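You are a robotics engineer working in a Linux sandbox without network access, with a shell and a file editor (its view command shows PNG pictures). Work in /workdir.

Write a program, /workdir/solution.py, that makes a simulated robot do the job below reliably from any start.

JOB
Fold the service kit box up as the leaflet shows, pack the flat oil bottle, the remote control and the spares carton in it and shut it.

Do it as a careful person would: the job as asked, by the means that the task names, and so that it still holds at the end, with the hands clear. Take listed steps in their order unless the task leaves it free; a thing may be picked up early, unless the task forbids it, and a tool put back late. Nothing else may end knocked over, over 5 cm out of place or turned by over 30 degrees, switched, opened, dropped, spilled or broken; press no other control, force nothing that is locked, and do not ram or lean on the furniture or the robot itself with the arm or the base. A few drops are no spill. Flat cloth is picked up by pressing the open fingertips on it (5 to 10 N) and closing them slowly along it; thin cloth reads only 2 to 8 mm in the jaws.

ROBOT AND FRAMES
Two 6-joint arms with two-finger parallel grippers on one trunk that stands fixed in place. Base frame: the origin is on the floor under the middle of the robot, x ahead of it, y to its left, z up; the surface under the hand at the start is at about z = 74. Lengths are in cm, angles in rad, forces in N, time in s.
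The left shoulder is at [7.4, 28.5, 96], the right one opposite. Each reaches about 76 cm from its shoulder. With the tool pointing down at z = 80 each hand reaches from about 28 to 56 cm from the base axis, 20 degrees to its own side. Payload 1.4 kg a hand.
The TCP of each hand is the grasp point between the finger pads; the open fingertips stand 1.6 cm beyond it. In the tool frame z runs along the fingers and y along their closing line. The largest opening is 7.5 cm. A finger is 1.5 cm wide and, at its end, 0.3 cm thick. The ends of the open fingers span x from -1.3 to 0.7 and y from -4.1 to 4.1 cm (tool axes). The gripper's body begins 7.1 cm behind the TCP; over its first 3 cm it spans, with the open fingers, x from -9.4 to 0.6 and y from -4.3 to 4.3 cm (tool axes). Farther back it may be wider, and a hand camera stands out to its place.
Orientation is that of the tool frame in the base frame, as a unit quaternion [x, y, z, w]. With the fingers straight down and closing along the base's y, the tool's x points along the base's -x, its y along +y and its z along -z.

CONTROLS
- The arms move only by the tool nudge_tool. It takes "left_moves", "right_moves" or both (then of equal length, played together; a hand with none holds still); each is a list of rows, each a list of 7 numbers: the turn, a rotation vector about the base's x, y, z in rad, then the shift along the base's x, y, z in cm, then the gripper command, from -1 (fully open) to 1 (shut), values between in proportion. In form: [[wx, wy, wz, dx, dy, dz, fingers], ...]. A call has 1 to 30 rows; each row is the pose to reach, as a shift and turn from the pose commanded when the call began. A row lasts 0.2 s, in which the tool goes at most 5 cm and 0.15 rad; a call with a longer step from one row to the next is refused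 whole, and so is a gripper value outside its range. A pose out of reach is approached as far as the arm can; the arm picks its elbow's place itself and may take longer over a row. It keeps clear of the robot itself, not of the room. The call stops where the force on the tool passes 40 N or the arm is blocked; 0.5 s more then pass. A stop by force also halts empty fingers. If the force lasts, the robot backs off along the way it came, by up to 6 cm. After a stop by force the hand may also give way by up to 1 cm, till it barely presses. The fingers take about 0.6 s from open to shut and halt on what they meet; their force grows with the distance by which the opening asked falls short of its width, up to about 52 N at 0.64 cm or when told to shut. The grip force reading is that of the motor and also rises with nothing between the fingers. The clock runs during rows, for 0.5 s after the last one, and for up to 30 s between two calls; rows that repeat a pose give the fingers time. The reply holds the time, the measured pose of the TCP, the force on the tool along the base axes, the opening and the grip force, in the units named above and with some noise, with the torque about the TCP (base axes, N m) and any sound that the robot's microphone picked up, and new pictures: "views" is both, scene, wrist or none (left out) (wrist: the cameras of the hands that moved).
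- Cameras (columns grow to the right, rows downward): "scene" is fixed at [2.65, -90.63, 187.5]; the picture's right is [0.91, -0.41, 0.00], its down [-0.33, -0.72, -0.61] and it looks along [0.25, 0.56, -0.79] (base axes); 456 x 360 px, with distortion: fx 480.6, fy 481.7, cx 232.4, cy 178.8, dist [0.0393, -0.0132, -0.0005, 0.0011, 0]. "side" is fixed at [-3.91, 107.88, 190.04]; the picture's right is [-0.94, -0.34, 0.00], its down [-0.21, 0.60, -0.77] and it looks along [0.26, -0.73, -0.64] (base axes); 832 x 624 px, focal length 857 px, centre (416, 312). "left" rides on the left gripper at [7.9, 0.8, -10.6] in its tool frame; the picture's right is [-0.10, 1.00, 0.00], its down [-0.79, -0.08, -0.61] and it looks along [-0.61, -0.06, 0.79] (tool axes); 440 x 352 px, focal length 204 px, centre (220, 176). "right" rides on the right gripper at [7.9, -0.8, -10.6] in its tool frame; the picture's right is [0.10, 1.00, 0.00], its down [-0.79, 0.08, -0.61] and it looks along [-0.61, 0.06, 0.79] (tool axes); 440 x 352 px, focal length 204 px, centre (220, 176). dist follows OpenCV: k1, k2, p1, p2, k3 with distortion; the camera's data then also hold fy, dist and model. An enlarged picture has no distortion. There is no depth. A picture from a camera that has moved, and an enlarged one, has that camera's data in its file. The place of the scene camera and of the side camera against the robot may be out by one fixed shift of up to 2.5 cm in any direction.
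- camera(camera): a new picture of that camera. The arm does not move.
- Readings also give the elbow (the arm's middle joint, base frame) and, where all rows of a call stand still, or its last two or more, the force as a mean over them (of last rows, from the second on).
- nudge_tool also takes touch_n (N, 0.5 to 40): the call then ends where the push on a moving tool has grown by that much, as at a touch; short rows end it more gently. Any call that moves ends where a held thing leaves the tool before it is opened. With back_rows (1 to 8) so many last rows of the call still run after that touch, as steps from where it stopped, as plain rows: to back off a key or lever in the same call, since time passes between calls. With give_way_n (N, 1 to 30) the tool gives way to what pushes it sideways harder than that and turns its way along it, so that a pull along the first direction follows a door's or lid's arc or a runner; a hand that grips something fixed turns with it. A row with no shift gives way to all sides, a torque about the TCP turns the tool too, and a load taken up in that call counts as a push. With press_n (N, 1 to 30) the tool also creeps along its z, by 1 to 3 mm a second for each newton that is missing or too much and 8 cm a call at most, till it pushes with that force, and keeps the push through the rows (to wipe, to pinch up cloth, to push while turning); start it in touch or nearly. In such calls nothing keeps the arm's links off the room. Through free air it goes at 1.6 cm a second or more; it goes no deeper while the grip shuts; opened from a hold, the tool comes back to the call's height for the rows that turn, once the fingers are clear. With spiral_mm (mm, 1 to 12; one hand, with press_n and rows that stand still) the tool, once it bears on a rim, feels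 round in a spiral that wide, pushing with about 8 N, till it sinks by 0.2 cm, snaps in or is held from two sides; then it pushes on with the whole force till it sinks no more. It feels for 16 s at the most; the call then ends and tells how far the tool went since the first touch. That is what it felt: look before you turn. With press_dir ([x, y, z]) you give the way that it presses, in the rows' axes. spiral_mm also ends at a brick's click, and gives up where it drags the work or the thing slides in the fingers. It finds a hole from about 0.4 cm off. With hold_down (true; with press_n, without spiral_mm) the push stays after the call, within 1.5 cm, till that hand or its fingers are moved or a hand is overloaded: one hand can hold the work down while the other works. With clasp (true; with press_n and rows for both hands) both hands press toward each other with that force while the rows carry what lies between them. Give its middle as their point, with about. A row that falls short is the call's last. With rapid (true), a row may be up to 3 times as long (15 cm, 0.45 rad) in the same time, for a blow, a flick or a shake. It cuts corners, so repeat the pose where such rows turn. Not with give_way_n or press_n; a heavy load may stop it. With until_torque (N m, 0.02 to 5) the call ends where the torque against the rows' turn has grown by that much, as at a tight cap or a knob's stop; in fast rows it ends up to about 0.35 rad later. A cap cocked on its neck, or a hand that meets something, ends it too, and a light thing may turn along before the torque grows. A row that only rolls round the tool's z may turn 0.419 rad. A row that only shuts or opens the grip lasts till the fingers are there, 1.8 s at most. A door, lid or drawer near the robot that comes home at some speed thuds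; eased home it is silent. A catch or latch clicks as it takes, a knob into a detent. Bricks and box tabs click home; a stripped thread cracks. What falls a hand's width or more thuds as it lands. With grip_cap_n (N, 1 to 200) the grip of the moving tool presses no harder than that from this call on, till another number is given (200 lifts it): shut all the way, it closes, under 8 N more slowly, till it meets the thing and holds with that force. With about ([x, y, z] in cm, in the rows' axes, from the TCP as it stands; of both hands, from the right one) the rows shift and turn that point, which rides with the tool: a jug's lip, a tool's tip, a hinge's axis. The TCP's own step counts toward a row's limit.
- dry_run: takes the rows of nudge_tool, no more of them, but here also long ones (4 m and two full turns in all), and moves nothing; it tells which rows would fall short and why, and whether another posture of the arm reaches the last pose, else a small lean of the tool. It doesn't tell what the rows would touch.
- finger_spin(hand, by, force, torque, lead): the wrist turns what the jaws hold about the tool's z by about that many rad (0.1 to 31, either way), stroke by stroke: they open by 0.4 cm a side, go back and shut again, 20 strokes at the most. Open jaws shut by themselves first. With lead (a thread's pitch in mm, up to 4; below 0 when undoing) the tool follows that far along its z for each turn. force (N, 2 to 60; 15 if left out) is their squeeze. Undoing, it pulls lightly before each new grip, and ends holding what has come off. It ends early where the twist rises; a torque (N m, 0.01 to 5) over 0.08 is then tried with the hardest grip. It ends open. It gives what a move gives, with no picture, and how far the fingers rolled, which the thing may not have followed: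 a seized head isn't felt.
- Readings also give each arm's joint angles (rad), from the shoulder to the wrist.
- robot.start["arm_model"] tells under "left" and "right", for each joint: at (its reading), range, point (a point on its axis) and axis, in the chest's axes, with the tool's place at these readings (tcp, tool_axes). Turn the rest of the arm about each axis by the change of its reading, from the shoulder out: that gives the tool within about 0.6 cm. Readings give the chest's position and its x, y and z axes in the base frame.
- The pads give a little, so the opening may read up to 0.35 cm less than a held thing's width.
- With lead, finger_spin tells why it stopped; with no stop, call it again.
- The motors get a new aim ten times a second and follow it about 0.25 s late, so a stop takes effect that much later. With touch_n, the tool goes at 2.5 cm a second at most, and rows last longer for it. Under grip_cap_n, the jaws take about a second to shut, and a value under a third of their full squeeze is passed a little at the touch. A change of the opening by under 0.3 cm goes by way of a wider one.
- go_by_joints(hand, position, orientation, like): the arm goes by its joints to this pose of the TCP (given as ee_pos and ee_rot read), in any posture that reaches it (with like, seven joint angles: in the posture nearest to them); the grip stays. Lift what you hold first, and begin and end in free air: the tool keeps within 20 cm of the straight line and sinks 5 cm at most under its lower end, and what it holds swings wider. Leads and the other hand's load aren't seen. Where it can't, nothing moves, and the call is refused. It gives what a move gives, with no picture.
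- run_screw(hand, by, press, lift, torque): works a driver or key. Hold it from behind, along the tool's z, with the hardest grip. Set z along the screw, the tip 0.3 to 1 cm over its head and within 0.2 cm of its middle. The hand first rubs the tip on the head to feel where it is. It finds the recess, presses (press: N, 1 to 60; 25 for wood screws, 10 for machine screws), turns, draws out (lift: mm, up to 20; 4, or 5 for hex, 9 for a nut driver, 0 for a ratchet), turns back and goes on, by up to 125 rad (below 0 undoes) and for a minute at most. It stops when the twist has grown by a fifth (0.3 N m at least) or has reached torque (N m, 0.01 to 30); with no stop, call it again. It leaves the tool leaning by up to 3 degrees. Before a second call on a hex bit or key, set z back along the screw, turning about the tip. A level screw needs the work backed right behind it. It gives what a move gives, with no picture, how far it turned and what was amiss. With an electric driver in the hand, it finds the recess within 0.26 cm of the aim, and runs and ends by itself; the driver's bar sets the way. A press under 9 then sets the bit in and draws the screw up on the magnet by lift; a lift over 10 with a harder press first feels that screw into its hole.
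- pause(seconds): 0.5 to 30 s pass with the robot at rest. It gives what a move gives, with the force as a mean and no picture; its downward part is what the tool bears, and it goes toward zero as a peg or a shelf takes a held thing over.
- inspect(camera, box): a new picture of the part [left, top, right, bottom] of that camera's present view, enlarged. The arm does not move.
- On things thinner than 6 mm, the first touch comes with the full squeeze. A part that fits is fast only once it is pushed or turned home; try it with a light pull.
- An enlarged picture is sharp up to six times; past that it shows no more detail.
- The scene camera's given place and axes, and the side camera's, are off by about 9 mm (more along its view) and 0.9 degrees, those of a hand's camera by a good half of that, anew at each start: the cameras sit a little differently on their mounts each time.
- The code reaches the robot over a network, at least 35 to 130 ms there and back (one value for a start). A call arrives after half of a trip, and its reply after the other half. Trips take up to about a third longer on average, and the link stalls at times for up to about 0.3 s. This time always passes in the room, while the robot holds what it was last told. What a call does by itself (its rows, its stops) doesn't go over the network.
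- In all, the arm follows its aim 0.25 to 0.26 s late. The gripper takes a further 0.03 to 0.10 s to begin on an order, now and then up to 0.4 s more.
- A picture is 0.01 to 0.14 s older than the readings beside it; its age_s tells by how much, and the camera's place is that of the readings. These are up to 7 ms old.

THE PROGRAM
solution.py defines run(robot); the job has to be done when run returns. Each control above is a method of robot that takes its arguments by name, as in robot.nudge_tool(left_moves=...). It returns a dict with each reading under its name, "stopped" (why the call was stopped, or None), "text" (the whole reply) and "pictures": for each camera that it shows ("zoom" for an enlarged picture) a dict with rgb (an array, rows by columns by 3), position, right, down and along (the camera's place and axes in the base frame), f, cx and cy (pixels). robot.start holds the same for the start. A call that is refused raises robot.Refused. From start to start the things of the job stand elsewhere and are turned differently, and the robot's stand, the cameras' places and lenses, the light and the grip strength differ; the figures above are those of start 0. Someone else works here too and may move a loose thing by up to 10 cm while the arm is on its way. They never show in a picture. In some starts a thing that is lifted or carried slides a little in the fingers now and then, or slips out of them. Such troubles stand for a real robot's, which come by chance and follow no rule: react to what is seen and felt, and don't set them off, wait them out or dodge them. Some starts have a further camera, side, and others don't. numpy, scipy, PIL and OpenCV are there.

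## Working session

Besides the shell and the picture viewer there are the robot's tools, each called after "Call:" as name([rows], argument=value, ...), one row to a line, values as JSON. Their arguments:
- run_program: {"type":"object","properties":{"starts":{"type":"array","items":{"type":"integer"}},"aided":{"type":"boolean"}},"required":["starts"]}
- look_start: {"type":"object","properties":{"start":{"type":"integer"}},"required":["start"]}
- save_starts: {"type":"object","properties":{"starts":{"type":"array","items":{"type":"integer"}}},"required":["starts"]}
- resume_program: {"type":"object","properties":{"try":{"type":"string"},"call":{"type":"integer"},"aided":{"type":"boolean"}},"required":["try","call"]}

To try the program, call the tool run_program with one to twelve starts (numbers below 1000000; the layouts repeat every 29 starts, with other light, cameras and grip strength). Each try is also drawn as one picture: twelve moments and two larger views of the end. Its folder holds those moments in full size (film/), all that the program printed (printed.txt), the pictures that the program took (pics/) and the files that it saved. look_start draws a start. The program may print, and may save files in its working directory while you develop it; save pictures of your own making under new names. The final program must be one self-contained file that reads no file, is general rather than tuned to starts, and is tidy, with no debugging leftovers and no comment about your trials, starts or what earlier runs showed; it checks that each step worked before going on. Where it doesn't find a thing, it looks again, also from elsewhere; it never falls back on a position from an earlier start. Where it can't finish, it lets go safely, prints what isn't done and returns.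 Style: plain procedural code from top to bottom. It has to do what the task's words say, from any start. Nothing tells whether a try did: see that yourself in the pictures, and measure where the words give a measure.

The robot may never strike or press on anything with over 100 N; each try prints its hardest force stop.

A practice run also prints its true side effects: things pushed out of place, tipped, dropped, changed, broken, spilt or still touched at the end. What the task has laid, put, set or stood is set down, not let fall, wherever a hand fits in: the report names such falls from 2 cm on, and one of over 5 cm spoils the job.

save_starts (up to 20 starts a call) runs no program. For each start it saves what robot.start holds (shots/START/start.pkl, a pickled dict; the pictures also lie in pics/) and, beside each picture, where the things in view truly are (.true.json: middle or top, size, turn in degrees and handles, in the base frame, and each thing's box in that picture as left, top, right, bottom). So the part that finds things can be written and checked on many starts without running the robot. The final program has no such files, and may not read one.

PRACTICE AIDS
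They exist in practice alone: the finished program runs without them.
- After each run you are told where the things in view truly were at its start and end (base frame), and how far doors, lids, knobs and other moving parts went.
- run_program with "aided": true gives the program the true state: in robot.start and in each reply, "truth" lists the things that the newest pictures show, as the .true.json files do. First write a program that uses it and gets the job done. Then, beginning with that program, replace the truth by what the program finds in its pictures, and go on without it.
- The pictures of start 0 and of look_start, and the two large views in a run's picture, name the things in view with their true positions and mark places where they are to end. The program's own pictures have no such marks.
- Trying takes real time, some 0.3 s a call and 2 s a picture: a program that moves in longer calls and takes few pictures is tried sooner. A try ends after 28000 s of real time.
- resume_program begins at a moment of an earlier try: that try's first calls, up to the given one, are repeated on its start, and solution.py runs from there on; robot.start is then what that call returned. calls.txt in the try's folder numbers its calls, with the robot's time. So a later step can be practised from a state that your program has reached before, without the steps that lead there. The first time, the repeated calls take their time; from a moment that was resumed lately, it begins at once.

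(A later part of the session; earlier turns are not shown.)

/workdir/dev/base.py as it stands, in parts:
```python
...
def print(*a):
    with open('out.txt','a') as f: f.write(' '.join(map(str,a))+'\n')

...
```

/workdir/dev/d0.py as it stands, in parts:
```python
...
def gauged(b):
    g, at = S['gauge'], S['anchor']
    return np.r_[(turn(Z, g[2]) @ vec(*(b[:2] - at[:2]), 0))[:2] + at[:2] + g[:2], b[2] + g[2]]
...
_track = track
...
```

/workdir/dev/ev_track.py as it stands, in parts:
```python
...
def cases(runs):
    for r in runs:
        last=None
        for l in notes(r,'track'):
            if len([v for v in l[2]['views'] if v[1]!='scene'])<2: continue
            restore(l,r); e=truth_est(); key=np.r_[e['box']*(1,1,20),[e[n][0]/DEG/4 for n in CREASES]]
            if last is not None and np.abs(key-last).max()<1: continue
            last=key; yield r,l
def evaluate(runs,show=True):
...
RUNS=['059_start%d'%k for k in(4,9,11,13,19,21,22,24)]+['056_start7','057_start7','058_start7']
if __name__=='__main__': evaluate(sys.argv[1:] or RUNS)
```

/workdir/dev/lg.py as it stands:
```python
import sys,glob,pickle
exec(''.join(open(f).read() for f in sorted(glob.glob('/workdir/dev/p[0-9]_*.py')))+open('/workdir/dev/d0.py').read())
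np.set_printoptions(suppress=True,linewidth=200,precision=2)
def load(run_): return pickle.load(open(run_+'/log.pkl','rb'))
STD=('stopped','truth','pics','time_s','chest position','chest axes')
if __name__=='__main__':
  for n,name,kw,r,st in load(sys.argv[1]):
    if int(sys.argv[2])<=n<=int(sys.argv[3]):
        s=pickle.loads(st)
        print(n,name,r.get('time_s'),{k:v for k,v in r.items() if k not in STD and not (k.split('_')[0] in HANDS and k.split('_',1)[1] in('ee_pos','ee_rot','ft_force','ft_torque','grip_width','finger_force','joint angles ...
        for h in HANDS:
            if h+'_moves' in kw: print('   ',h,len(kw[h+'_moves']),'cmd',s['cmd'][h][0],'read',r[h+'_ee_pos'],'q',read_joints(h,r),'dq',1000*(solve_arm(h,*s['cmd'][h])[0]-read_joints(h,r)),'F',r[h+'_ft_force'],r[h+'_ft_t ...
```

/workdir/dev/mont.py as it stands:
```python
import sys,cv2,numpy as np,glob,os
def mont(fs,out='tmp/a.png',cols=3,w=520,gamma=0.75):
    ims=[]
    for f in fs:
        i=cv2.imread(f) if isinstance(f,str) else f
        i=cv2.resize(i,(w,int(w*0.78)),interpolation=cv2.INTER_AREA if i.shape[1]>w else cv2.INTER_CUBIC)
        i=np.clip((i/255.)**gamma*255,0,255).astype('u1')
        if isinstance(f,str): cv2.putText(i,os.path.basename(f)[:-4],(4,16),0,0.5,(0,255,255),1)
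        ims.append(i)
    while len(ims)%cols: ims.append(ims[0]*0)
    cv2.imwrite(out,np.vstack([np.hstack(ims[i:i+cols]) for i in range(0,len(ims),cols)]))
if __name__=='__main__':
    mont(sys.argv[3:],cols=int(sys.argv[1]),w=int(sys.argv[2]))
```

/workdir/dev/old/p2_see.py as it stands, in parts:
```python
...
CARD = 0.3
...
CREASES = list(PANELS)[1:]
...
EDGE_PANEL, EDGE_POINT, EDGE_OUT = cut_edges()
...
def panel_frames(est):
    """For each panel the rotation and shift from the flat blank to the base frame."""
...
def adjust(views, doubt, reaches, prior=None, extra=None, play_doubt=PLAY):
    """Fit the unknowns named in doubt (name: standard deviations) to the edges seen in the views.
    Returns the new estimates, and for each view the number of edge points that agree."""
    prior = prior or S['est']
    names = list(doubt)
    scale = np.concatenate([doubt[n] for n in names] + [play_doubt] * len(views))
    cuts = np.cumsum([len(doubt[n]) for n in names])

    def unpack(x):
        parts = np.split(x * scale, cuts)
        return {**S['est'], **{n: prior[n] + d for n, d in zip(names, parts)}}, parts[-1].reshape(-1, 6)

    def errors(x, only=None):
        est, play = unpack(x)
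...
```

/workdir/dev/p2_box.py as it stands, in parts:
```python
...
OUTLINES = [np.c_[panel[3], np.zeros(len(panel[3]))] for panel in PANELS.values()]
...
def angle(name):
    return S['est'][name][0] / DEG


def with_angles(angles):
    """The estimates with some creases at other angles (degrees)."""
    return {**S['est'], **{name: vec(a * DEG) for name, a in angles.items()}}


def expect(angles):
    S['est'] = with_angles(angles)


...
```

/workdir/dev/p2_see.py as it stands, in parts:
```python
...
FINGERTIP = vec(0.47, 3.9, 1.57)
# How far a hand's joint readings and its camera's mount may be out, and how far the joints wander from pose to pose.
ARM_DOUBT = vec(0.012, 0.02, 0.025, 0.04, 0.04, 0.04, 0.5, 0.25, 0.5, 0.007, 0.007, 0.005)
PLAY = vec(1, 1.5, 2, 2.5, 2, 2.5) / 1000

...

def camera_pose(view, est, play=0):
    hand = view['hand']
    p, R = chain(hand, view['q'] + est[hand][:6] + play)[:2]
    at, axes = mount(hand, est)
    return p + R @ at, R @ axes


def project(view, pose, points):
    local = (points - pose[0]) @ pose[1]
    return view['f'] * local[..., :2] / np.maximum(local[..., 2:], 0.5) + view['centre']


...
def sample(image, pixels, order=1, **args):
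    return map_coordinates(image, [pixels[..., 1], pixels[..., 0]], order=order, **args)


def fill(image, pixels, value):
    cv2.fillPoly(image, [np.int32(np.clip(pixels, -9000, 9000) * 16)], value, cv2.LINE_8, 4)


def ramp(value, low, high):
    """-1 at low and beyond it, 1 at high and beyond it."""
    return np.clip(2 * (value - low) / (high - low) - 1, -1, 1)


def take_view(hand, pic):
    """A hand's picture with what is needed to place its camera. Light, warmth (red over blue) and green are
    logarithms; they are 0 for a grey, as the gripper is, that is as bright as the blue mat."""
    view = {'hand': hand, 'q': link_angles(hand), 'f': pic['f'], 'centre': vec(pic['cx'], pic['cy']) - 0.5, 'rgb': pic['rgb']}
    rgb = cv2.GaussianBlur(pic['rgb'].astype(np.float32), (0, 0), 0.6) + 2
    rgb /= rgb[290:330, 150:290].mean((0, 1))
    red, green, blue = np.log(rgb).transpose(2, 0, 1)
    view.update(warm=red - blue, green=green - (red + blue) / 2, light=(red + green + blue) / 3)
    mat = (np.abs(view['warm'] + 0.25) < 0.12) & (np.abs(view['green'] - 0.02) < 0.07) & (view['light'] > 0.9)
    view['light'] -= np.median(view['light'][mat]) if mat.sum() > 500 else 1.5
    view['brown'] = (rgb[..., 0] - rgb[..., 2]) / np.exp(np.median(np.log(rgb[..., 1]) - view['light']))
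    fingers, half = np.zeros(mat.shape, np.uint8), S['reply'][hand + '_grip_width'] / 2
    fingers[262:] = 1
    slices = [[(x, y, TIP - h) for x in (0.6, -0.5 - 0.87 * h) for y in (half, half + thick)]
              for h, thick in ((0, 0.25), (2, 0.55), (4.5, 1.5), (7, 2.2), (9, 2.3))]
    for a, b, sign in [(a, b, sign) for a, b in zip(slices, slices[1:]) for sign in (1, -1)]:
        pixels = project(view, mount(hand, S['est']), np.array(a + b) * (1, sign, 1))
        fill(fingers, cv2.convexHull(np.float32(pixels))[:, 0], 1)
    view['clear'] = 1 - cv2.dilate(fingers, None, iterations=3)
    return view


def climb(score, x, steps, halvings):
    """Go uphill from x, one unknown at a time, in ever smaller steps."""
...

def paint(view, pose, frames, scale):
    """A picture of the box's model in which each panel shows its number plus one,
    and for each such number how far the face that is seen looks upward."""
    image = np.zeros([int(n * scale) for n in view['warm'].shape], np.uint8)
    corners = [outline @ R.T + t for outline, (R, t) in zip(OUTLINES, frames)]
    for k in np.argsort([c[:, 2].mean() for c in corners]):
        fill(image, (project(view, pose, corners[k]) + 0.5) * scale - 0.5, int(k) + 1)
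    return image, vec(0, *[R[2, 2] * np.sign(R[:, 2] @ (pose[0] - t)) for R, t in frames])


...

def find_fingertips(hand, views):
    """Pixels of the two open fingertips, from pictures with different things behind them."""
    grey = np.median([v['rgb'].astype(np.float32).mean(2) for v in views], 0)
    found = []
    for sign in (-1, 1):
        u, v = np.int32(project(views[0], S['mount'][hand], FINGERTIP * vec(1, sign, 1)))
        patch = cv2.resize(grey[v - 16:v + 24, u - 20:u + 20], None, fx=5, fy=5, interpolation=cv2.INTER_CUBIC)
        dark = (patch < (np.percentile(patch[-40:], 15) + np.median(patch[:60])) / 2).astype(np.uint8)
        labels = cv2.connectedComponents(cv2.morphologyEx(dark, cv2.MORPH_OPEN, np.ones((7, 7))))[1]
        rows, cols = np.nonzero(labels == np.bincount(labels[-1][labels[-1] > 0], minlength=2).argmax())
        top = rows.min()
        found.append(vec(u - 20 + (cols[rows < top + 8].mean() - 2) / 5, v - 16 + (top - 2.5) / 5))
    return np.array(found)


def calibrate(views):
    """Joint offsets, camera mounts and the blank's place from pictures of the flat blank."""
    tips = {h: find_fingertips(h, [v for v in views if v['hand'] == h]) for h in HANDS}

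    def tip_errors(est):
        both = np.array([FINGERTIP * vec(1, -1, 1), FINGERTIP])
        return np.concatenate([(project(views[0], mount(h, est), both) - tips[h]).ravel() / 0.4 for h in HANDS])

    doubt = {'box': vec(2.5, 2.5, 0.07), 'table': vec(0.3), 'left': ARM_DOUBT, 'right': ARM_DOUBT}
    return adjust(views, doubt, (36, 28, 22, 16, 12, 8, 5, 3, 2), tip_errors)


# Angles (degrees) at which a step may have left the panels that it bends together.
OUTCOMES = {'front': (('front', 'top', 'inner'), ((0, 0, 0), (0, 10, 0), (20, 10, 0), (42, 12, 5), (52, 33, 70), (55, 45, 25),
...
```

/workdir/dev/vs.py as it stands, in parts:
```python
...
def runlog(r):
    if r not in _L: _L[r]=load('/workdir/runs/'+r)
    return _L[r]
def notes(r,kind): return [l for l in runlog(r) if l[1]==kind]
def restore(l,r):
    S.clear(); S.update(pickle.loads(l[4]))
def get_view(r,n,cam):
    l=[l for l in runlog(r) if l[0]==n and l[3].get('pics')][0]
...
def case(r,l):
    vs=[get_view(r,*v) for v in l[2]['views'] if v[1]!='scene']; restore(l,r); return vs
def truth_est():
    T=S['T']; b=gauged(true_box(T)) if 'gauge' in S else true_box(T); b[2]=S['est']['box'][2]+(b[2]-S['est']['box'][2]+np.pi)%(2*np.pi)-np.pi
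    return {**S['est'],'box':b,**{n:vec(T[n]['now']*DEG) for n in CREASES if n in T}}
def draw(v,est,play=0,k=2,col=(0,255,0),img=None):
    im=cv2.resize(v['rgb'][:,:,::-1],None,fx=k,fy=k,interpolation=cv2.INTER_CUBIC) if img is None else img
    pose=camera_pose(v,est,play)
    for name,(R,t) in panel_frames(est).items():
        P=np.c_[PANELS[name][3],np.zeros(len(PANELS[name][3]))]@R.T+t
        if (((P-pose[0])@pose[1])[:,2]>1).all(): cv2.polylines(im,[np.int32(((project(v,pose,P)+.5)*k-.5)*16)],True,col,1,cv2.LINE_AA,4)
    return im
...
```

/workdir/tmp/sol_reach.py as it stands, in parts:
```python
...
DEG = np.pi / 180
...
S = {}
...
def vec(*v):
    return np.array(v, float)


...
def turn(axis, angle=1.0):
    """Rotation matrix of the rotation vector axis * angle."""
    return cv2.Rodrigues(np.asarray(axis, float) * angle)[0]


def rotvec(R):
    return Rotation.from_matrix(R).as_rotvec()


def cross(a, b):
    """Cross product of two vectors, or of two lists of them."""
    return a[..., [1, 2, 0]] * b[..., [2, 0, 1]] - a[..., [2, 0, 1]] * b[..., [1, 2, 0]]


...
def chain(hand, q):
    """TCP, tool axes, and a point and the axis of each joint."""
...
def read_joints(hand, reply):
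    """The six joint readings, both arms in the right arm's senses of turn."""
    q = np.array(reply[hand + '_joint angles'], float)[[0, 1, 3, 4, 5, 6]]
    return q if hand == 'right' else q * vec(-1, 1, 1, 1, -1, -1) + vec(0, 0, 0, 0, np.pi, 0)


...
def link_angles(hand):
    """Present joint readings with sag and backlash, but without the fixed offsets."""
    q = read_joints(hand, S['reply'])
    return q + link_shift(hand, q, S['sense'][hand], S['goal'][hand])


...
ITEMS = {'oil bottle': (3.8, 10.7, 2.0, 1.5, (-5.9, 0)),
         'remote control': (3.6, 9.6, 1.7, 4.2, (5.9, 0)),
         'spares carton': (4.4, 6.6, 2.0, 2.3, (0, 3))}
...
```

```bash
cd /workdir; cat > tmp/t.py <<'E'
exec(open('/workdir/dev/vs.py').read())
ims=[]
for r,n in (('059_start4',199),('059_start9',495),('059_start24',423)):
    l=[l for l in notes(r,'track') if l[0]==n][0]; vs=case(r,l); e=truth_est(); print(S['est']['box'],e['box'],S['T']['box'])
    ims+=[draw(v,e) for v in vs]
mont(ims[::2]+ims[1::2],cols=3,w=520,gamma=1)
E
python3 tmp/t.py
```

```text
[41.77 -8.76 -0.03] [ 21.58 -12.01  -3.15] {'name': 'service kit box', 'centre': [20.9, -12.0, 9.5], 'size': [20.3, 16.3, 0.3], 'yaw': -180.0, 'tilt': 141, 'foot_top_z': [3.0, 16.0]}
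[38.64 -8.99 -0.06] [ 30.77 -22.75   1.37] {'name': 'service kit box', 'centre': [30.7, -22.8, 89.1], 'size': [20.3, 16.3, 0.3], 'yaw': 79.0, 'tilt': 48, 'foot_top_z': [79.3, 98.8]}
[41.1  -9.89 -0.04] [ 41.3  -10.18  -0.03] {'name': 'service kit box', 'centre': [38.9, -11.2, 74.2], 'size': [20.3, 16.3, 0.3], 'yaw': -3.0, 'tilt': 0, 'foot_top_z': [74.0, 74.3]}
```

View /workdir/tmp/a.png

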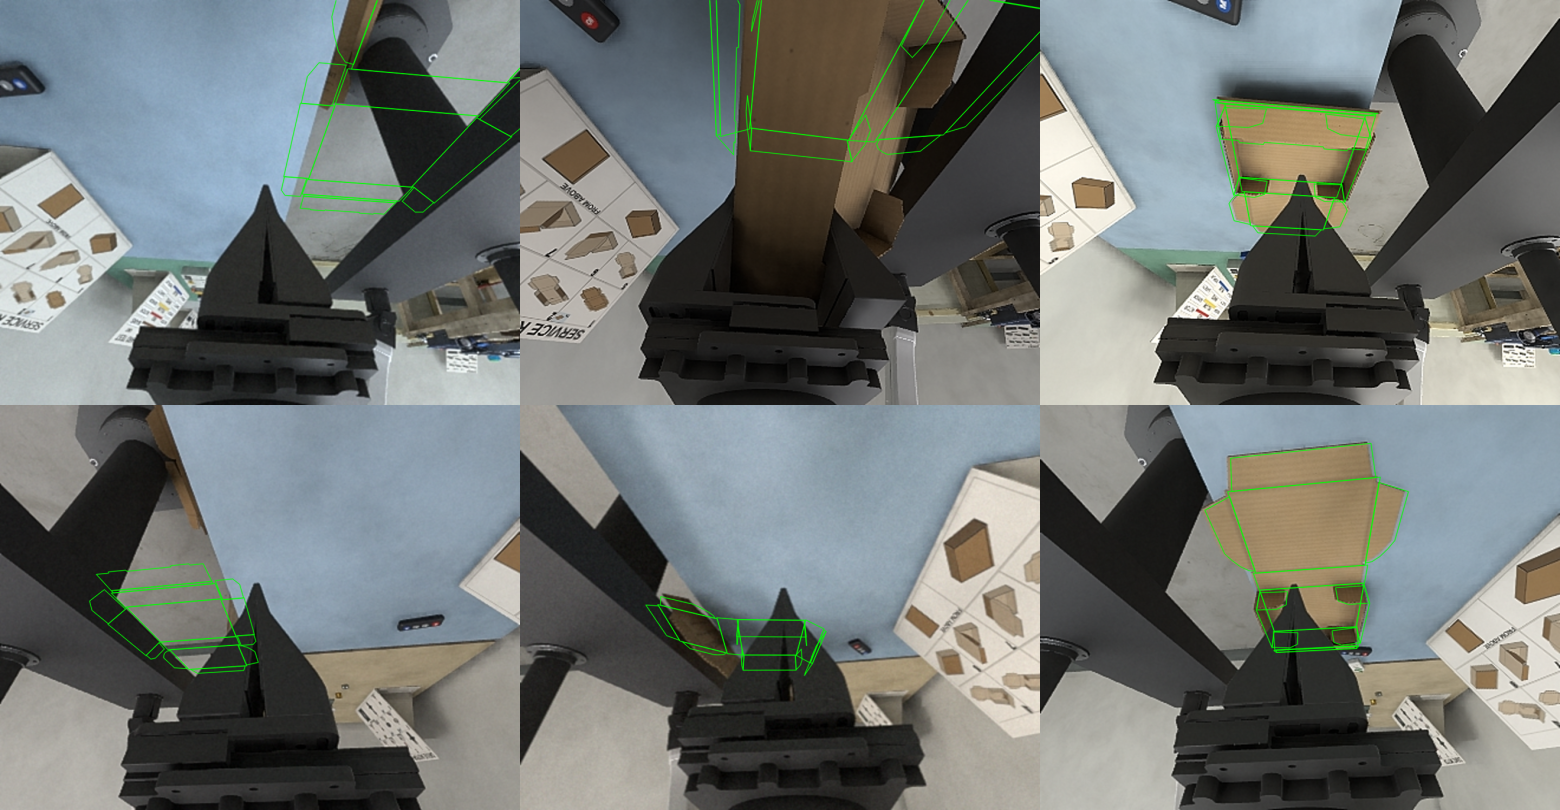

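```bash
cd /workdir; python3 - <<'E'
s=open('dev/p2_see.py').read()
s=s.replace("PLAY = vec(1, 1.5, 2, 2.5, 2, 2.5) / 1000","PLAY = vec(0.001, 0.0015, 0.002, 0.0025, 0.002, 0.0025, 0.3)")
s=s.replace("# How far a hand's joint readings and its camera's mount may be out, and how far the joints wander from pose to pose.",
"# How far a hand's joint readings and its camera's mount may be out; and, from picture to picture,\n# how far the joints wander and by how many pixels the blur makes the card grow.")
s=s.replace('''def camera_pose(view, est, play=0):
    hand = view['hand']
    p, R = chain(hand, view['q'] + est[hand][:6] + play)[:2]''','''def camera_pose(view, est, play=None):
    hand, play = view['hand'], view['play'] if play is None else play
    p, R = chain(hand, view['q'] + est[hand][:6] + play[:6])[:2]''')
s=s.replace("""view = {'hand': hand, 'q': link_angles(hand), 'f': pic['f'], 'centre': vec(pic['cx'], pic['cy']) - 0.5, 'rgb': pic['rgb']}""",
"""view = {'hand': hand, 'q': link_angles(hand), 'play': np.zeros(7), 'rgb': pic['rgb'], 'f': pic['f'],
            'centre': vec(pic['cx'], pic['cy']) - 0.5}""")
a=s.index("def paint("); b=s.index("def find_fingertips")
s=s[:a]+'''def paint(view, pose, frames):
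    """A picture of the box's model, three times enlarged, in which each panel shows its number plus one;
    and for each such number how bright the panel should be: 1 if it faces up, -1 if it stands."""
    image = np.zeros([3 * n for n in view['warm'].shape], np.uint8)
    corners = [outline @ R.T + t for outline, (R, t) in zip(OUTLINES, frames)]
    for k in np.argsort([c[:, 2].mean() for c in corners]):
        fill(image, 3 * project(view, pose, corners[k]) + 1, int(k) + 1)
    return image, ramp(vec(0, *[R[2, 2] * np.sign(R[:, 2] @ (pose[0] - t)) for R, t in frames]), 0.3, 0.9)


def cover(views, est):
    """How well the model covers the card in the pictures, and is bright and dark where that is."""
    frames, total = list(panel_frames(est).values()), 0
    for view in views:
        if 'card' not in view:
            card = ramp(view['warm'], 0.1, 0.33) * view['clear'] * ((view['light'] > -1) | (view['warm'] > 0.2))
            view['card'] = np.dstack([card, (card > 0) * ramp(view['light'], -0.65, -0.3)])[::2, ::2].reshape(-1, 2)
        image, bright = paint(view, camera_pose(view, est), frames)
        image = image[1::6, 1::6].ravel()
        card, light = view['card'][image > 0].T
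        total += card.sum() + K[0] * light @ bright[image[image > 0]]
    return total


def edge_frames(est):
    frames = list(panel_frames(est).values())
    return frames, np.array([f[0] for f in frames])[EDGE_PANEL], np.array([f[1] for f in frames])[EDGE_PANEL]


def match_edges(view, est, play, reach):
    """For the outline points that should show, against the bench or against card in another light, the place nearby
    where the picture has such an edge. Returns their numbers, places on the blank, pixels, the edges' normals and
    whether they are against the bench; and how many points find their edge on the spot, less those that don't."""
    pose = camera_pose(view, est, play)
    frames, R, t = edge_frames(est)
    image, bright = paint(view, pose, frames)
    seen_at = lambda points: project(view, pose, np.einsum('nij,nj->ni', R, points) + t)
    at = seen_at(EDGE_POINT)
    along = seen_at(EDGE_POINT + 0.1 * cross(Z, EDGE_OUT)) - at
    normal = np.c_[-along[:, 1], along[:, 0]] / (np.linalg.norm(along, axis=1)[:, None] + 1e-9)
    normal *= np.sign(((seen_at(EDGE_POINT + 0.1 * EDGE_OUT) - at) * normal).sum(1))[:, None]
    within, beyond = (sample(image, 3 * (at + d * normal) + 1, 0) for d in (-1, 1.5))
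    contrast = bright[EDGE_PANEL + 1] - bright[beyond]
    k = np.flatnonzero((within == EDGE_PANEL + 1) & ((beyond == 0) | (np.abs(contrast) > 1)) & (sample(view['clear'], at, 0) > 0))
    # A cut face that is in sight is dark: it belongs to a dark panel's picture, but only half to a bright one's.
    sight = np.einsum('nji,nj->ni', R, pose[0] - t) - EDGE_POINT
    face = np.where((sight * EDGE_OUT).sum(1) > 0, np.where(bright[EDGE_PANEL + 1] > 0, K[1], K[2]), 1) * np.sign(sight[:, 2])
    points = EDGE_POINT + np.outer(face, Z) * CARD / 2
    outer, normal, offsets = beyond[k] == 0, normal[k], np.arange(-reach - 1, reach + 1.01, 0.25)
    line = seen_at(points)[k, None] + normal[:, None] * offsets[:, None]
    values = np.where(outer[:, None], sample(view['brown'], line, mode='nearest'),
                      0.6 * np.sign(contrast[k, None]) * np.exp(sample(view['light'], line, mode='nearest')))
    drop = (values[:, :-8] - values[:, 8:]) * sample(view['clear'], line, 0)[:, 4:-4]
    best = drop.argmax(1)
    good = (drop.max(1) > K[3]) & (best > 0) & (best < drop.shape[1] - 1)
    votes = 2 * good * np.exp(-0.5 * (offsets[best + 4] - outer * play[6]) ** 2) - 1
    return (k[good], points[k[good]], line[good, best[good] + 4], normal[good], outer[good]), votes


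K = [0.3, 0, -1, 0.08, 2]


def adjust(views, doubt, reaches, extra=None):
    """Fit the estimates named in doubt (name: standard deviations), and each view's play, to the edges in the views.
    Returns for each view the share of the outline points that agree."""
    prior, names = S['est'], list(doubt)
    scale = np.concatenate([doubt[n] for n in names] + [PLAY] * len(views))
    cuts = np.cumsum([len(doubt[n]) for n in names])

    def unpack(x):
        parts = np.split(x * scale, cuts)
        return {**prior, **{n: prior[n] + d for n, d in zip(names, parts)}}, parts[-1].reshape(-1, 7)

    def errors(x, only=None):
        est, plays = unpack(x)
        _, R, t = edge_frames(est)
        out = []
        for i, (view, play, (k, points, pixels, normal, outer)) in enumerate(zip(views, plays, matches)):
            if only in (None, i):
                seen = project(view, camera_pose(view, est, play), np.einsum('nij,nj->ni', R[k], points) + t[k])
            out.append(((seen - pixels) * normal).sum(1) + outer * play[6] if only in (None, i) else now[i])
        return out + [extra(est) if extra else np.zeros(0)]

    x = np.r_[np.zeros(cuts[-1]), np.concatenate([view['play'] / PLAY for view in views])]
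    for reach in reaches:
        est, plays = unpack(x)
        matches, votes = zip(*[match_edges(view, est, play, reach) for view, play in zip(views, plays)])
        now = errors(x)
        e = np.concatenate(now)
        J = np.column_stack([np.concatenate(errors(x + 1e-3 * d, (k - cuts[-1]) // 7 if k >= cuts[-1] else None)) - e
                             for k, d in enumerate(np.eye(len(x)))]) / 1e-3
        noise, edge, dx = max(0.5, reach / 5), np.arange(len(e)) < len(e) - len(now[-1]), np.zeros(len(x))
        for _ in range(6):
            weight = np.where(edge, 0.2 / (noise ** 2 + (e + J @ dx) ** 2), 1)
            dx = -np.linalg.solve(J.T @ (J * weight[:, None]) + np.eye(len(x)), J.T @ (weight * e) + x)
        x = x + dx
    S['est'], plays = unpack(x)
    for view, play in zip(views, plays):
        view['play'] = play
    return np.array([(v > 0).sum() / (len(v) + 10) for v in votes])


'''+s[b:]
a=s.index("# Angles (degrees) at which a step may")
s=s[:a]+'''# The panels that a step bends together, and angles (degrees) at which it may have left them.
OUTCOMES = {name: ([name], [[a] for a in range(0, 111, 5)]) for name in CREASES}
OUTCOMES.update({'side' + s: (['side' + s, 'ear' + s, 'rear' + s], None) for s in '+-'})
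OUTCOMES['front'] = (['front', 'top', 'inner'], [(0, 0, 0), (0, 10, 0), (0, 20, 0), (20, 10, 0), (32, 12, 3), (42, 12, 5), (52, 33, 70),
                                                 (50, 33, 25), (55, 45, 40), (75, 60, 50), (80, 78, 70), (90, 79, 100)])
OUTCOMES['lid'] = (['back', 'lid', 'flap'], [(*pair, flap) for flap in (45, 65, 87) for pair in
                                             ((0, 0), (12, 0), (24, 0), (40, 0), (50, 20), (52, 42), (65, 60), (80, 75), (89, 92))])
OUTCOMES[None] = ([], [])


def track(views, name):
    """Bring the box's place and its creases' angles up to date; name is the panel that was last worked on.
    Returns for each view the share of the outline that is where it should be."""
    worked, outcomes = OUTCOMES[name]
    now = vec(*map(angle, worked))
    if outcomes is None:
        outcomes = [(a, *now[1:]) for a in range(0, 111, 5)]
    doubt = {n: vec(DEG * (5 if angle(n) > 3 or 'ear' in n and angle('side' + n[-1]) > 30 else 0.3)) for n in CREASES}
    doubt['box'] = vec(0.6, 0.6, 0.03)

    def score(angles):
        est = with_angles(dict(zip(worked, angles)))
        return cover(views, est) + K[4] * sum(match_edges(view, est, view['play'], 2)[1].sum() for view in views)

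    for size, reaches in ((3, (6, 4, 3)), (0.75, (4, 3, 2))):
        box = climb(lambda box: cover(views, {**S['est'], 'box': box}), S['est']['box'], size * vec(1, 1, 0.05), 3)[1]
        S['est'] = {**S['est'], 'box': box}
        adjust(views, {'box': doubt['box']}, reaches)
        if worked:
            first = max([now] + [vec(*outcome) for outcome in outcomes], key=score)
            steps = vec(*[4 if n in ('top', 'lid') else 8 for n in worked])
            now = climb(lambda angles: score(angles) - 3 * (((angles - first) / steps) ** 2).sum(), first, steps, 1)[1]
            expect(dict(zip(worked, now)))
    return adjust(views, {**doubt, **{n: vec(DEG * (2 if n == 'top' else 6)) for n in worked}}, (4, 3, 2.5, 2))
'''
open('dev/p2_see.py','w').write(s)
v=open('dev/vs.py').read().replace("def draw(v,est,play=0,","def draw(v,est,play=None,")
open('dev/vs.py','w').write(v)
e=open('dev/ev_track.py').read()
e=e.replace("            restore(l,r); e=truth_est(); key","            restore(l,r)\n            if S['T']['box']['tilt']>10 or (r,l[0]) in(('056_start7',420),('057_start7',420)): continue\n            e=truth_est(); key")
e=e.replace("if __name__=='__main__': evaluate(sys.argv[1:] or RUNS)","if __name__=='__main__':\n    exec(os.environ.get('X',''))\n    evaluate(sys.argv[1:] or RUNS)")
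open('dev/ev_track.py','w').write(e)
E
time OMP_NUM_THREADS=1 python3 dev/ev_track.py
```

```text
059_start4 119 side+ [0.78 0.74] [-0.25 -0.05 -0.  ] {'side+': (88, 106), 'ear+': (-14, 0), 'rear+': (-14, 0)}
059_start9 106 side+ [0.68 0.67] [0.13 0.08 0.  ] {'side+': (88, 111), 'ear+': (-14, -1), 'rear+': (-14, 3)}
059_start13 126 side+ [0.75 0.76] [-0.22 -0.16  0.  ] {'side+': (88, 105), 'ear+': (-14, 0), 'rear+': (-14, 0)}
059_start13 170 side- [0.59 0.65] [-0.21 -0.2   0.  ] {'side-': (92, 110), 'ear-': (-32, 0), 'rear-': (-32, 0)}
059_start13 353 front [0.65 0.74] [-0.21 -0.1   0.  ] {'front': (39, 30), 'inner': (1, 11)}
059_start13 384 front [0.69 0.71] [-0.18 -0.07  0.01] {'inner': (102, 74), 'ear-': (90, 79)}
059_start22 181 side- [0.65 0.54] [ 0.06 -0.04  0.01] {'side-': (88, 110), 'ear-': (-17, 0), 'rear-': (-17, 2)}
059_start22 383 front [0.75 0.71] [ 0.1  -0.05  0.  ] {'ear+': (90, 78)}
059_start24 121 side+ [0.76 0.77] [-0.37 -0.06 -0.  ] {'side+': (88, 105), 'ear+': (-14, 0), 'rear+': (-14, 0)}
059_start24 346 front [0.77 0.78] [-0.36 -0.   -0.  ] {'front': (40, 30), 'inner': (1, 10)}
056_start7 454 wing+ [0.53 0.3 ] [ 0.05 -0.2   0.01] {'wing+': (64, -28)}
95 box rms [0.22 0.11 0.2 ] min agree [0.3  0.39 0.42 0.45 0.45]
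side   (3..) n9 -0.8±1.1  (35..) n131 0.5±4.0
ear   (35..) n110 -1.1±2.0
rear   (35..) n94 1.1±1.7
wing   (3..) n5 -2.7±1.1  (35..) n28 1.3±17.5
flap   (3..) n2 -2.8±1.3  (35..) n4 0.5±5.0
front   (-9..) n4 -1.5±0.3  (35..) n29 -2.3±2.2
top   (3..) n12 -1.1±3.3  (35..) n21 -0.1±1.7
inner   (35..) n25 0.0±6.0
back   (3..) n1 -8.7±0.0  (35..) n2 -2.4±2.7
lid   (-9..) n1 9.0±0.0  (35..) n2 1.6±4.0
real	1m41.925s
user	1m36.511s
sys	0m0.236s
```

```bash
cd /workdir; cat > dev/sh_track.py <<'E'
exec(open('/workdir/dev/vs.py').read())
ims=[]
for a in sys.argv[1:]:
    r,n=a.split('@'); l=[l for l in notes(r,'track') if l[0]==int(n)][0]; vs=case(r,l); e=truth_est(); ag=_track(vs,l[2]['name'])
    print(a,ag,[v['play']*np.r_[[1000]*6,1] for v in vs])
    for v in vs:
        im=draw(v,{**e,'box':S['est']['box']},k=3,col=(255,0,0))
        m,votes=match_edges(v,S['est'],v['play'],2)
        for p in m[2]: cv2.circle(im,tuple(np.int32((p+.5)*3)),2,(0,255,0),-1)
        ims.append(im[:780,330:990])
cv2.imwrite('/workdir/tmp/a.png',cv2.resize(np.vstack([np.hstack(ims[i::2]) for i in (0,1)]),None,fx=.8,fy=.8,interpolation=cv2.INTER_AREA))
E
OMP_NUM_THREADS=1 python3 dev/sh_track.py 059_start9@106 059_start13@170 056_start7@454
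```

```text
059_start9@106 [0.68 0.67] [array([ 0.6 , -0.4 , -0.55,  0.71, -2.72,  0.48, -0.09]), array([-0.46, -1.34, -2.29, -0.93,  4.16, -1.1 , -0.28])]
059_start13@170 [0.59 0.65] [array([ 0.15, -1.61, -3.04, -2.2 , -3.13,  1.23, -0.46]), array([-0.55, -0.36,  0.02,  1.27,  2.71, -0.01, -0.25])]
056_start7@454 [0.53 0.3 ] [array([ 0.16, -1.22, -2.14, -1.73, -2.24,  0.19, -0.16]), array([-0.23, -0.8 , -1.22, -0.39,  2.4 , -0.15, -0.32])]
```

View /workdir/tmp/a.png

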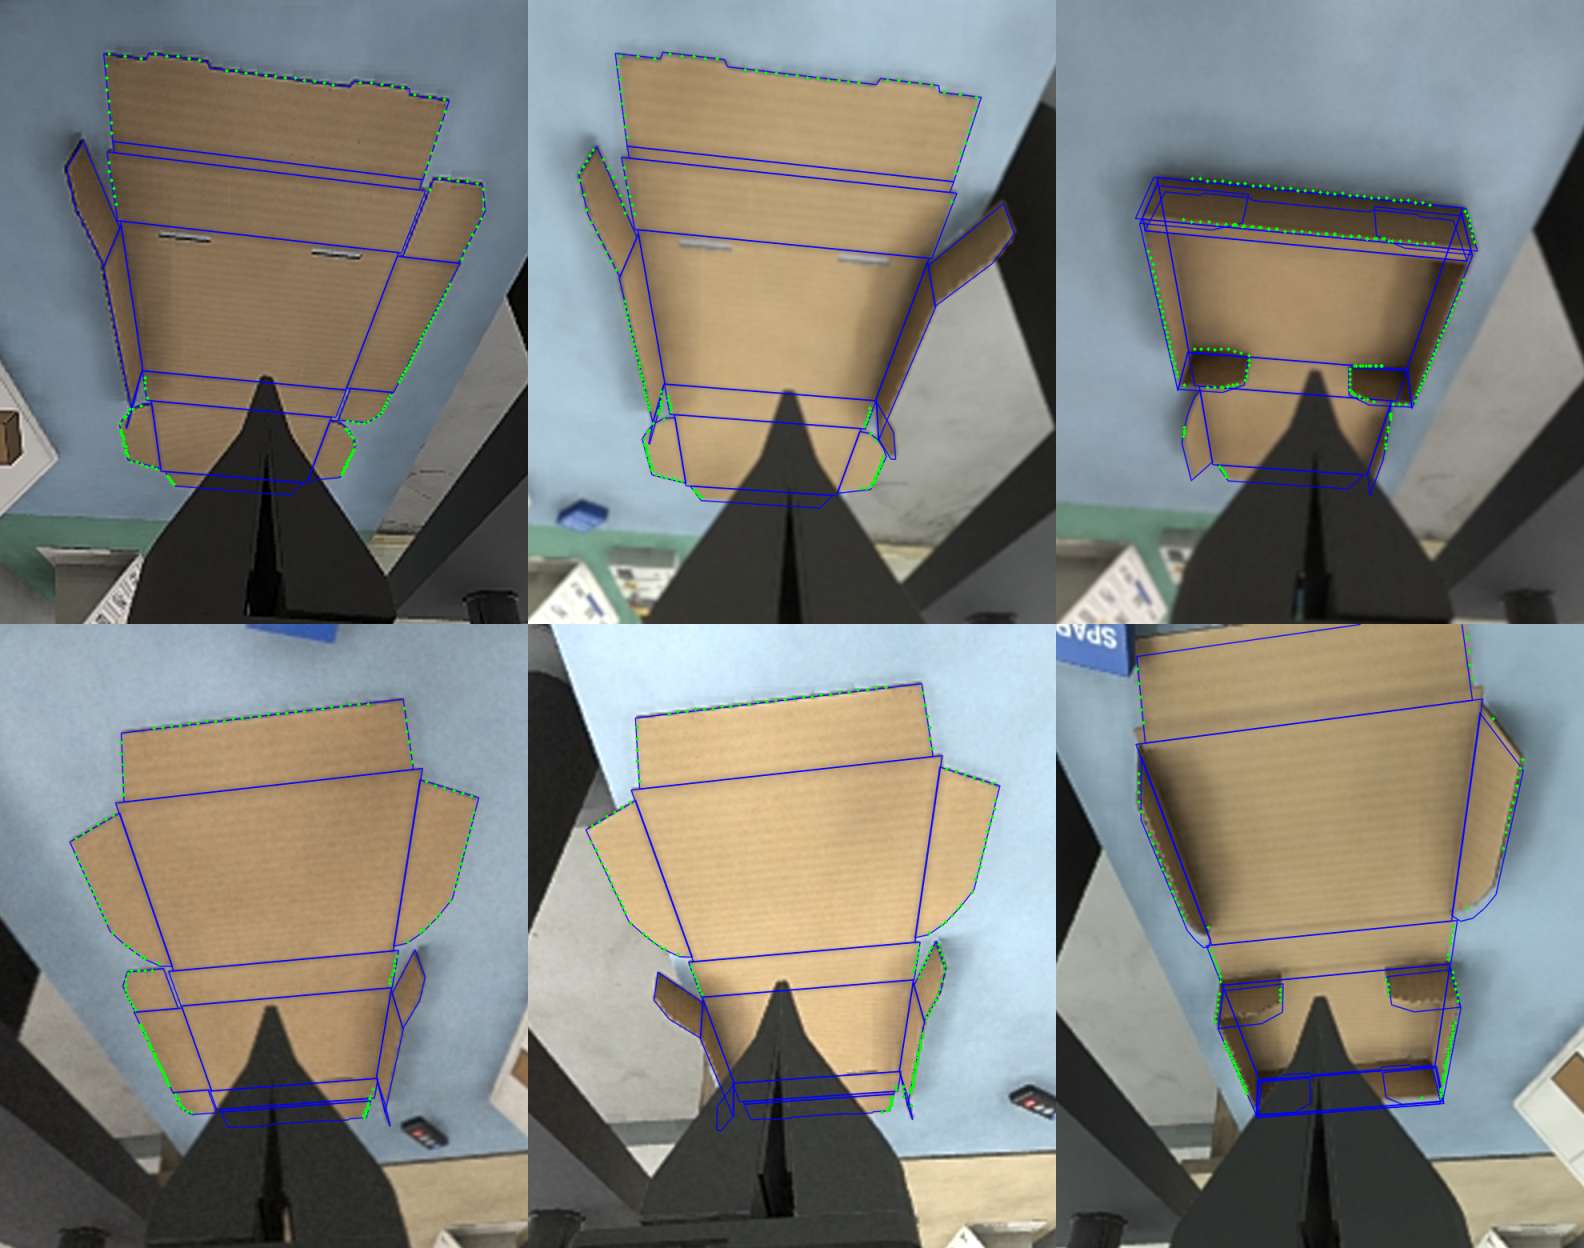

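```bash
cd /workdir; cat > tmp/t.py <<'E'
exec(open('/workdir/dev/vs.py').read())
np.set_printoptions(precision=1)
for r,ns in (('056_start7',(454,474,497,517)),('057_start7',(455,469,491))):
  for n in ns:
    L=runlog(r); l=[l for l in L if l[0]==n and l[3].get('pics')][0]; st=pickle.loads(l[4])
    t=[x for x in notes(r,'track') if x[0]==n][0]; vs=case(r,t); e=truth_est(); S['est']=e
    PLAY[:6]=0.02
    a=adjust(vs,{'box':vec(.01,.01,.001)},(12,9,6,4,3,2))
    for h,v in zip([v['hand'] for v in vs],vs):
        p0,R0=camera_pose(v,e,np.zeros(7)); p1,R1=camera_pose(v,e)
        if h=='left': print(r,n,h,a,'age',l[3]['pics'][h]['age_s'],'want-read',1000*(st['want'][h]-read_joints(h,l[3])),'sense',st['sense'][h],'q',np.round(read_joints(h,l[3]),2).tolist(),'rot',1000*rotvec(R1@R0.T),p1-p0,len(l[2][h+'_moves']))
E
OMP_NUM_THREADS=1 python3 tmp/t.py
```

```text
056_start7 454 left [0.6 0.5] age 0.028 want-read [-1.2 -7.3  7.9 -2.4  3.5  1. ] sense [-1.  1. -1.  1.  1.  1.] q [-0.22, 0.22, 1.56, 1.28, 1.84, 1.37] rot [-7.4 -7.7  1.7] [-0.1 -0.2  0.6] 1
056_start7 474 left [0.6 0.5] age 0.041 want-read [ 0.4 -1.2 -2.6  2.2  3.2  3.8] sense [-1.  1. -1.  1.  1.  1.] q [-0.22, 0.21, 1.57, 1.28, 1.84, 1.36] rot [-8.7 -9.   2.4] [-0.1  0.   0.6] 1
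056_start7 497 left [0.6 0.5] age 0.042 want-read [-2.2 -5.1  7.2 -1.7  4.1 -7.5] sense [-1.  1. -1.  1.  1.  1.] q [-0.22, 0.21, 1.56, 1.28, 1.84, 1.37] rot [-5.3 -6.5  2.2] [-0.2 -0.1  0.6] 1
056_start7 517 left [0.5 0.5] age 0.035 want-read [ 2.8 -3.1  2.2  5.3  3.1 -1.5] sense [-1.  1. -1.  1.  1.  1.] q [-0.22, 0.21, 1.57, 1.27, 1.84, 1.37] rot [-6.2 -6.4  0.9] [-0.1 -0.1  0.6] 1
057_start7 455 left [0.6 0.5] age 0.015 want-read [-4.2 -8.3 12.9 -9.4  3.5  3. ] sense [-1.  1. -1.  1.  1.  1.] q [-0.22, 0.22, 1.55, 1.29, 1.84, 1.37] rot [-5.5 -9.9  0.3] [-0.  -0.2  0.6] 1
057_start7 469 left [0.6 0.5] age 0.018 want-read [ 0.4 -8.2  2.4  1.2  8.2  1.8] sense [-1.  1. -1.  1.  1.  1.] q [-0.22, 0.22, 1.56, 1.28, 1.84, 1.36] rot [-6.4 -7.7  2.5] [-0.1 -0.1  0.6] 21
057_start7 491 left [0.5 0.5] age 0.046 want-read [-6.2 -7.5  5.7  2.1 -2.7 -2.3] sense [-1.  1. -1.  1.  1.  1.] q [-0.21, 0.22, 1.57, 1.28, 1.85, 1.37] rot [-7.6 -7.7  2.7] [-0.1 -0.2  0.6] 1
```

```bash
cd /workdir; python3 - <<'E'
s=open('dev/p2_see.py').read()
s=s.replace("    votes = 2 * good * np.exp(-0.5 * (offsets[best + 4] - outer * play[6]) ** 2) - 1\n",
"    votes = good * np.exp(-0.5 * (offsets[best + 4] - outer * play[6]) ** 2 / K[5] ** 2) - np.where(outer, 0.4, 0.15)\n")
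s=s.replace("K = [0.3, 0, -1, 0.08, 2]","K = [0.3, 0, -1, 0.08, 4, 1.2, 2]")
s=s.replace("def adjust(views, doubt, reaches, extra=None):","def adjust(views, doubt, reaches, play_doubt, extra=None):")
s=s.replace("[PLAY] * len(views))","[play_doubt] * len(views))").replace("view['play'] / PLAY","view['play'] / play_doubt")
s=s.replace("(36, 28, 22, 16, 12, 8, 5, 3, 2), tip_errors)","(36, 28, 22, 16, 12, 8, 5, 3, 2), PLAY, tip_errors)")
s=s.replace("((3, (6, 4, 3)), (0.75, (4, 3, 2)))","((3, (9, 6, 4, 3)), (0.75, (6, 4, 3, 2)))").replace("{'box': doubt['box']}, reaches)","{'box': doubt['box']}, reaches, K[6] * PLAY)").replace("(4, 3, 2.5, 2))","(4, 3, 2.5, 2), K[6] * PLAY)")
s=s.replace("""OUTCOMES.update({'side' + s: (['side' + s, 'ear' + s, 'rear' + s], None) for s in '+-'})
""","")
s=s.replace("""    now = vec(*map(angle, worked))
    if outcomes is None:
        outcomes = [(a, *now[1:]) for a in range(0, 111, 5)]
""","""    if name in ('side+', 'side-') and angle('ear' + name[-1]) < 30:
        worked = [name, 'ear' + name[-1], 'rear' + name[-1]]
        outcomes = [(a, ear, ear) for a in range(0, 101, 5) for ear in (0, -14, -30) if a > 50 or not ear]
    now = vec(*map(angle, worked))
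""")
open('dev/p2_see.py','w').write(s)
E
time OMP_NUM_THREADS=1 python3 dev/ev_track.py; cat tmp/reach.txt | tail -11
```

```text
059_start9 466 front [0.74 0.73] [ 0.22 -0.01  0.  ] {'top': (32, 51), 'inner': (70, 51)}
059_start13 384 front [0.75 0.75] [-0.15 -0.05  0.01] {'inner': (102, 74), 'ear-': (90, 79)}
059_start22 383 front [0.8  0.74] [ 0.01 -0.04  0.  ] {'ear+': (90, 80)}
059_start24 379 front [0.75 0.75] [-0.36 -0.1  -0.  ] {'top': (33, 51), 'inner': (70, 52)}
059_start24 423 front [0.8  0.76] [-0.34 -0.07 -0.  ] {'top': (34, 46), 'inner': (74, 63)}
059_start24 490 front [0.78 0.75] [-0.35 -0.07 -0.  ] {'top': (34, 51), 'inner': (74, 58)}
057_start7 605 lid [0.49 0.85] [-0.1  -0.18 -0.  ] {'flap': (64, 74)}
95 box rms [0.23 0.09 0.18] min agree [0.49 0.49 0.5  0.5  0.52]
side   (3..) n9 0.5±1.1  (35..) n131 0.1±0.4
ear   (35..) n110 -1.0±2.0
rear   (35..) n94 1.1±1.3
wing   (3..) n5 -1.9±1.3  (35..) n28 0.6±0.8
flap   (3..) n2 1.9±0.4  (35..) n4 1.3±4.3
front   (-9..) n4 -1.4±0.2  (35..) n29 -1.6±1.2
top   (3..) n12 2.7±8.5  (35..) n21 0.1±1.9
inner   (35..) n25 0.0±7.9
back   (3..) n1 -4.9±0.0  (35..) n2 0.0±0.5
lid   (-9..) n1 5.0±0.0  (35..) n2 1.1±1.1
bwing+  .. .. .. .. .. | .. .. .. .. .. | .. .. .. .. .. | x. x. .. .. .. 
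wing-   .. .. .. .. .. | .. .. .. .. .. | .. .. .. .. .. | .. .. .. .. .. 
bwing-  .. .. .. .. .. | .. .. .. .. .. | .. .. .. .. .. | .. .. .. .. .. 
back    .. .. .. .. .. | .. .. .. .. .. | .. .. .. .. .. | .. .. .. .. .. 
shut    .. .. .. .. .. | .. .. .. .. .. | .. .. .. .. .. | .. .. .. .. .. 
side+   .. .. .. .. .. | .. .. .. .. .. | .. .. .. .. .. | .. .. .. .. .. 
bside+  .. .. .. .. .. | .. .. .. .. .. | .. .. .. .. .. | .. .. .x .x xx 
side-   .. .. .. .. .. | .. .. .. .. .. | .. .. .. .. .. | .. .. .. .. .. 
bside-  .. .. .. .. .. | .. .. .. .. .. | .. .. .. .. .. | .. .. .. .. .. 
ear+    .. .. .. .. .. | .. .. .. .. .. | .. .. .. .. .. | .. .. .. .. .. 
ear-    .. .. .. .. .. | .. .. .. .. .. | .. .. .. .. .. | .. .. .. .. .. 
real	2m0.228s
user	1m52.642s
sys	0m0.251s
```

```bash
cd /workdir; cat > tmp/t.py <<'E'
exec(open('/workdir/dev/vs.py').read())
ims=[];feat=[]
for r in ('059_start4','059_start11','057_start7','059_start22'):
  for l in notes(r,'find_item'):
    name=l[2]['name']
    if not l[2]['views'] or (r[:3]=='057' and l[2]['near'] is None): continue
    vs=case(r,l); x=S['T'][name]; b=gauged(vec(*x['centre'][:2],np.radians(x['yaw'])))
    g=np.stack(np.meshgrid(np.arange(-5,5,.1),np.arange(-8,8,.1),[0]),-1)[:,:,0]@turn(Z,b[2]).T+vec(b[0],b[1],S['est']['table'][0]+x['centre'][2]-74+1)
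    best=None
    for v in vs:
        px=project(v,camera_pose(v,S['est']),g); c=sample(v['clear'],px,0).mean()
        if best is None or c>best[0]+.1: best=c,v,px
    c,v,px=best
    rgb=np.dstack([sample(v['rgb'][...,k],px) for k in(2,1,0)]); f=np.dstack([np.clip(128+sample(v[k],px)*s,0,255) for k,s in(('warm',128),('green',250),('light',80))]).astype('u1')
    cv2.rectangle(rgb,(int(50-ITEMS[name][0]*5),int(80-ITEMS[name][1]*5)),(int(50+ITEMS[name][0]*5),int(80+ITEMS[name][1]*5)),(0,255,255),1)
    ims.append(rgb)
    m=(np.abs(np.arange(-5,5,.1))[None]<ITEMS[name][0]/2-.3)&(np.abs(np.arange(-8,8,.1))[:,None]<ITEMS[name][1]/2-.3)
    print(r[4:],l[0],name[:6],*[k+' '+str(np.percentile(sample(v[k],px)[m],(5,30,70,95))) for k in('warm','green','light')])
while len(ims)%10: ims.append(ims[0]*0)
cv2.imwrite('tmp/a.png',cv2.resize(np.vstack([np.hstack(ims[i:i+10]) for i in range(0,len(ims),10)]),None,fx=1.8,fy=1.8))
E
OMP_NUM_THREADS=1 python3 tmp/t.py
```

```text
start4 17 oil bo warm [-0.23 -0.08  0.03  0.05] green [0.   0.01 0.03 0.41] light [-0.69 -0.16  0.26  0.35]
start4 17 remote warm [-0.37 -0.23 -0.08  0.31] green [-0.21 -0.05  0.    0.01] light [-0.81 -0.49 -0.15 -0.04]
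start4 17 spares warm [-1.08 -0.95 -0.67 -0.46] green [-0.07 -0.06 -0.05 -0.04] light [-0.47 -0.43 -0.18  0.09]
start4 22 oil bo warm [-0.27 -0.11  0.    0.01] green [-0.01  0.    0.02  0.48] light [-0.84 -0.18  0.28  0.36]
start4 23 oil bo warm [-0.27 -0.12  0.03  0.06] green [-0.    0.01  0.02  0.53] light [-0.99 -0.34 -0.03  0.23]
start4 36 oil bo warm [-0.2  -0.02  0.05  0.29] green [0.   0.01 0.05 0.56] light [-1.08 -0.33  0.19  0.26]
start11 17 oil bo warm [-0.05  0.03  0.14  0.25] green [-0.    0.    0.06  0.28] light [-0.34  0.04  0.29  0.38]
start11 17 remote warm [-0.36 -0.21 -0.03  0.44] green [-0.23 -0.06 -0.    0.01] light [-1.02 -0.73 -0.3  -0.06]
start11 17 spares warm [-0.91 -0.68 -0.39 -0.22] green [-0.07 -0.06 -0.05  0.01] light [-0.41 -0.29 -0.07  0.06]
start11 22 spares warm [-1.48 -1.09 -0.25 -0.19] green [-0.08 -0.05  0.02  0.07] light [-0.73 -0.61 -0.26  0.1 ]
start11 23 spares warm [-1.54 -1.23 -0.26 -0.16] green [-0.08 -0.05  0.02  0.08] light [-0.86 -0.75 -0.36  0.02]
start11 36 spares warm [-1.55 -1.17 -0.26 -0.15] green [-0.09 -0.05  0.05  0.18] light [-1.06 -0.73 -0.31  0.12]
start7 508 oil bo warm [-0.25 -0.09  0.02  0.04] green [0.   0.01 0.02 0.53] light [-0.74 -0.19  0.24  0.3 ]
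start7 509 oil bo warm [-0.25 -0.1   0.03  0.05] green [0.   0.01 0.02 0.59] light [-0.81 -0.23  0.12  0.27]
start7 521 oil bo warm [-0.07  0.01  0.03  0.46] green [0.   0.01 0.06 0.46] light [-1.35 -0.51  0.19  0.29]
start7 526 remote warm [-0.45 -0.09 -0.04  0.57] green [-0.28 -0.02  0.    0.01] light [-1.16 -1.08 -0.69 -0.13]
start7 527 remote warm [-0.54 -0.08 -0.04  0.64] green [-0.31 -0.02 -0.    0.02] light [-1.3  -1.2  -0.82 -0.18]
start7 540 remote warm [-0.46 -0.08 -0.02  0.5 ] green [-0.28 -0.03 -0.01  0.01] light [-1.42 -0.98 -0.68 -0.08]
start7 545 spares warm [-1.51 -1.38 -0.54 -0.17] green [-0.08 -0.05 -0.    0.04] light [-0.72 -0.69 -0.52  0.19]
start7 546 spares warm [-1.55 -1.44 -0.59 -0.16] green [-0.12 -0.08 -0.01  0.03] light [-1.06 -0.78 -0.56  0.19]
start7 558 spares warm [-1.59 -1.46 -0.9  -0.23] green [-0.08 -0.05  0.02  0.06] light [-0.71 -0.67 -0.39  0.22]
start22 17 oil bo warm [-0.25 -0.23 -0.01  0.06] green [0.   0.01 0.02 0.09] light [-0.13 -0.05  0.08  0.29]
start22 17 remote warm [-0.54 -0.21 -0.04  0.57] green [-0.28 -0.04  0.    0.02] light [-1.18 -1.11 -0.62 -0.07]
start22 17 spares warm [-1.07 -0.98 -0.62 -0.3 ] green [-0.08 -0.07 -0.06 -0.04] light [-0.5  -0.45 -0.16  0.14]
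```

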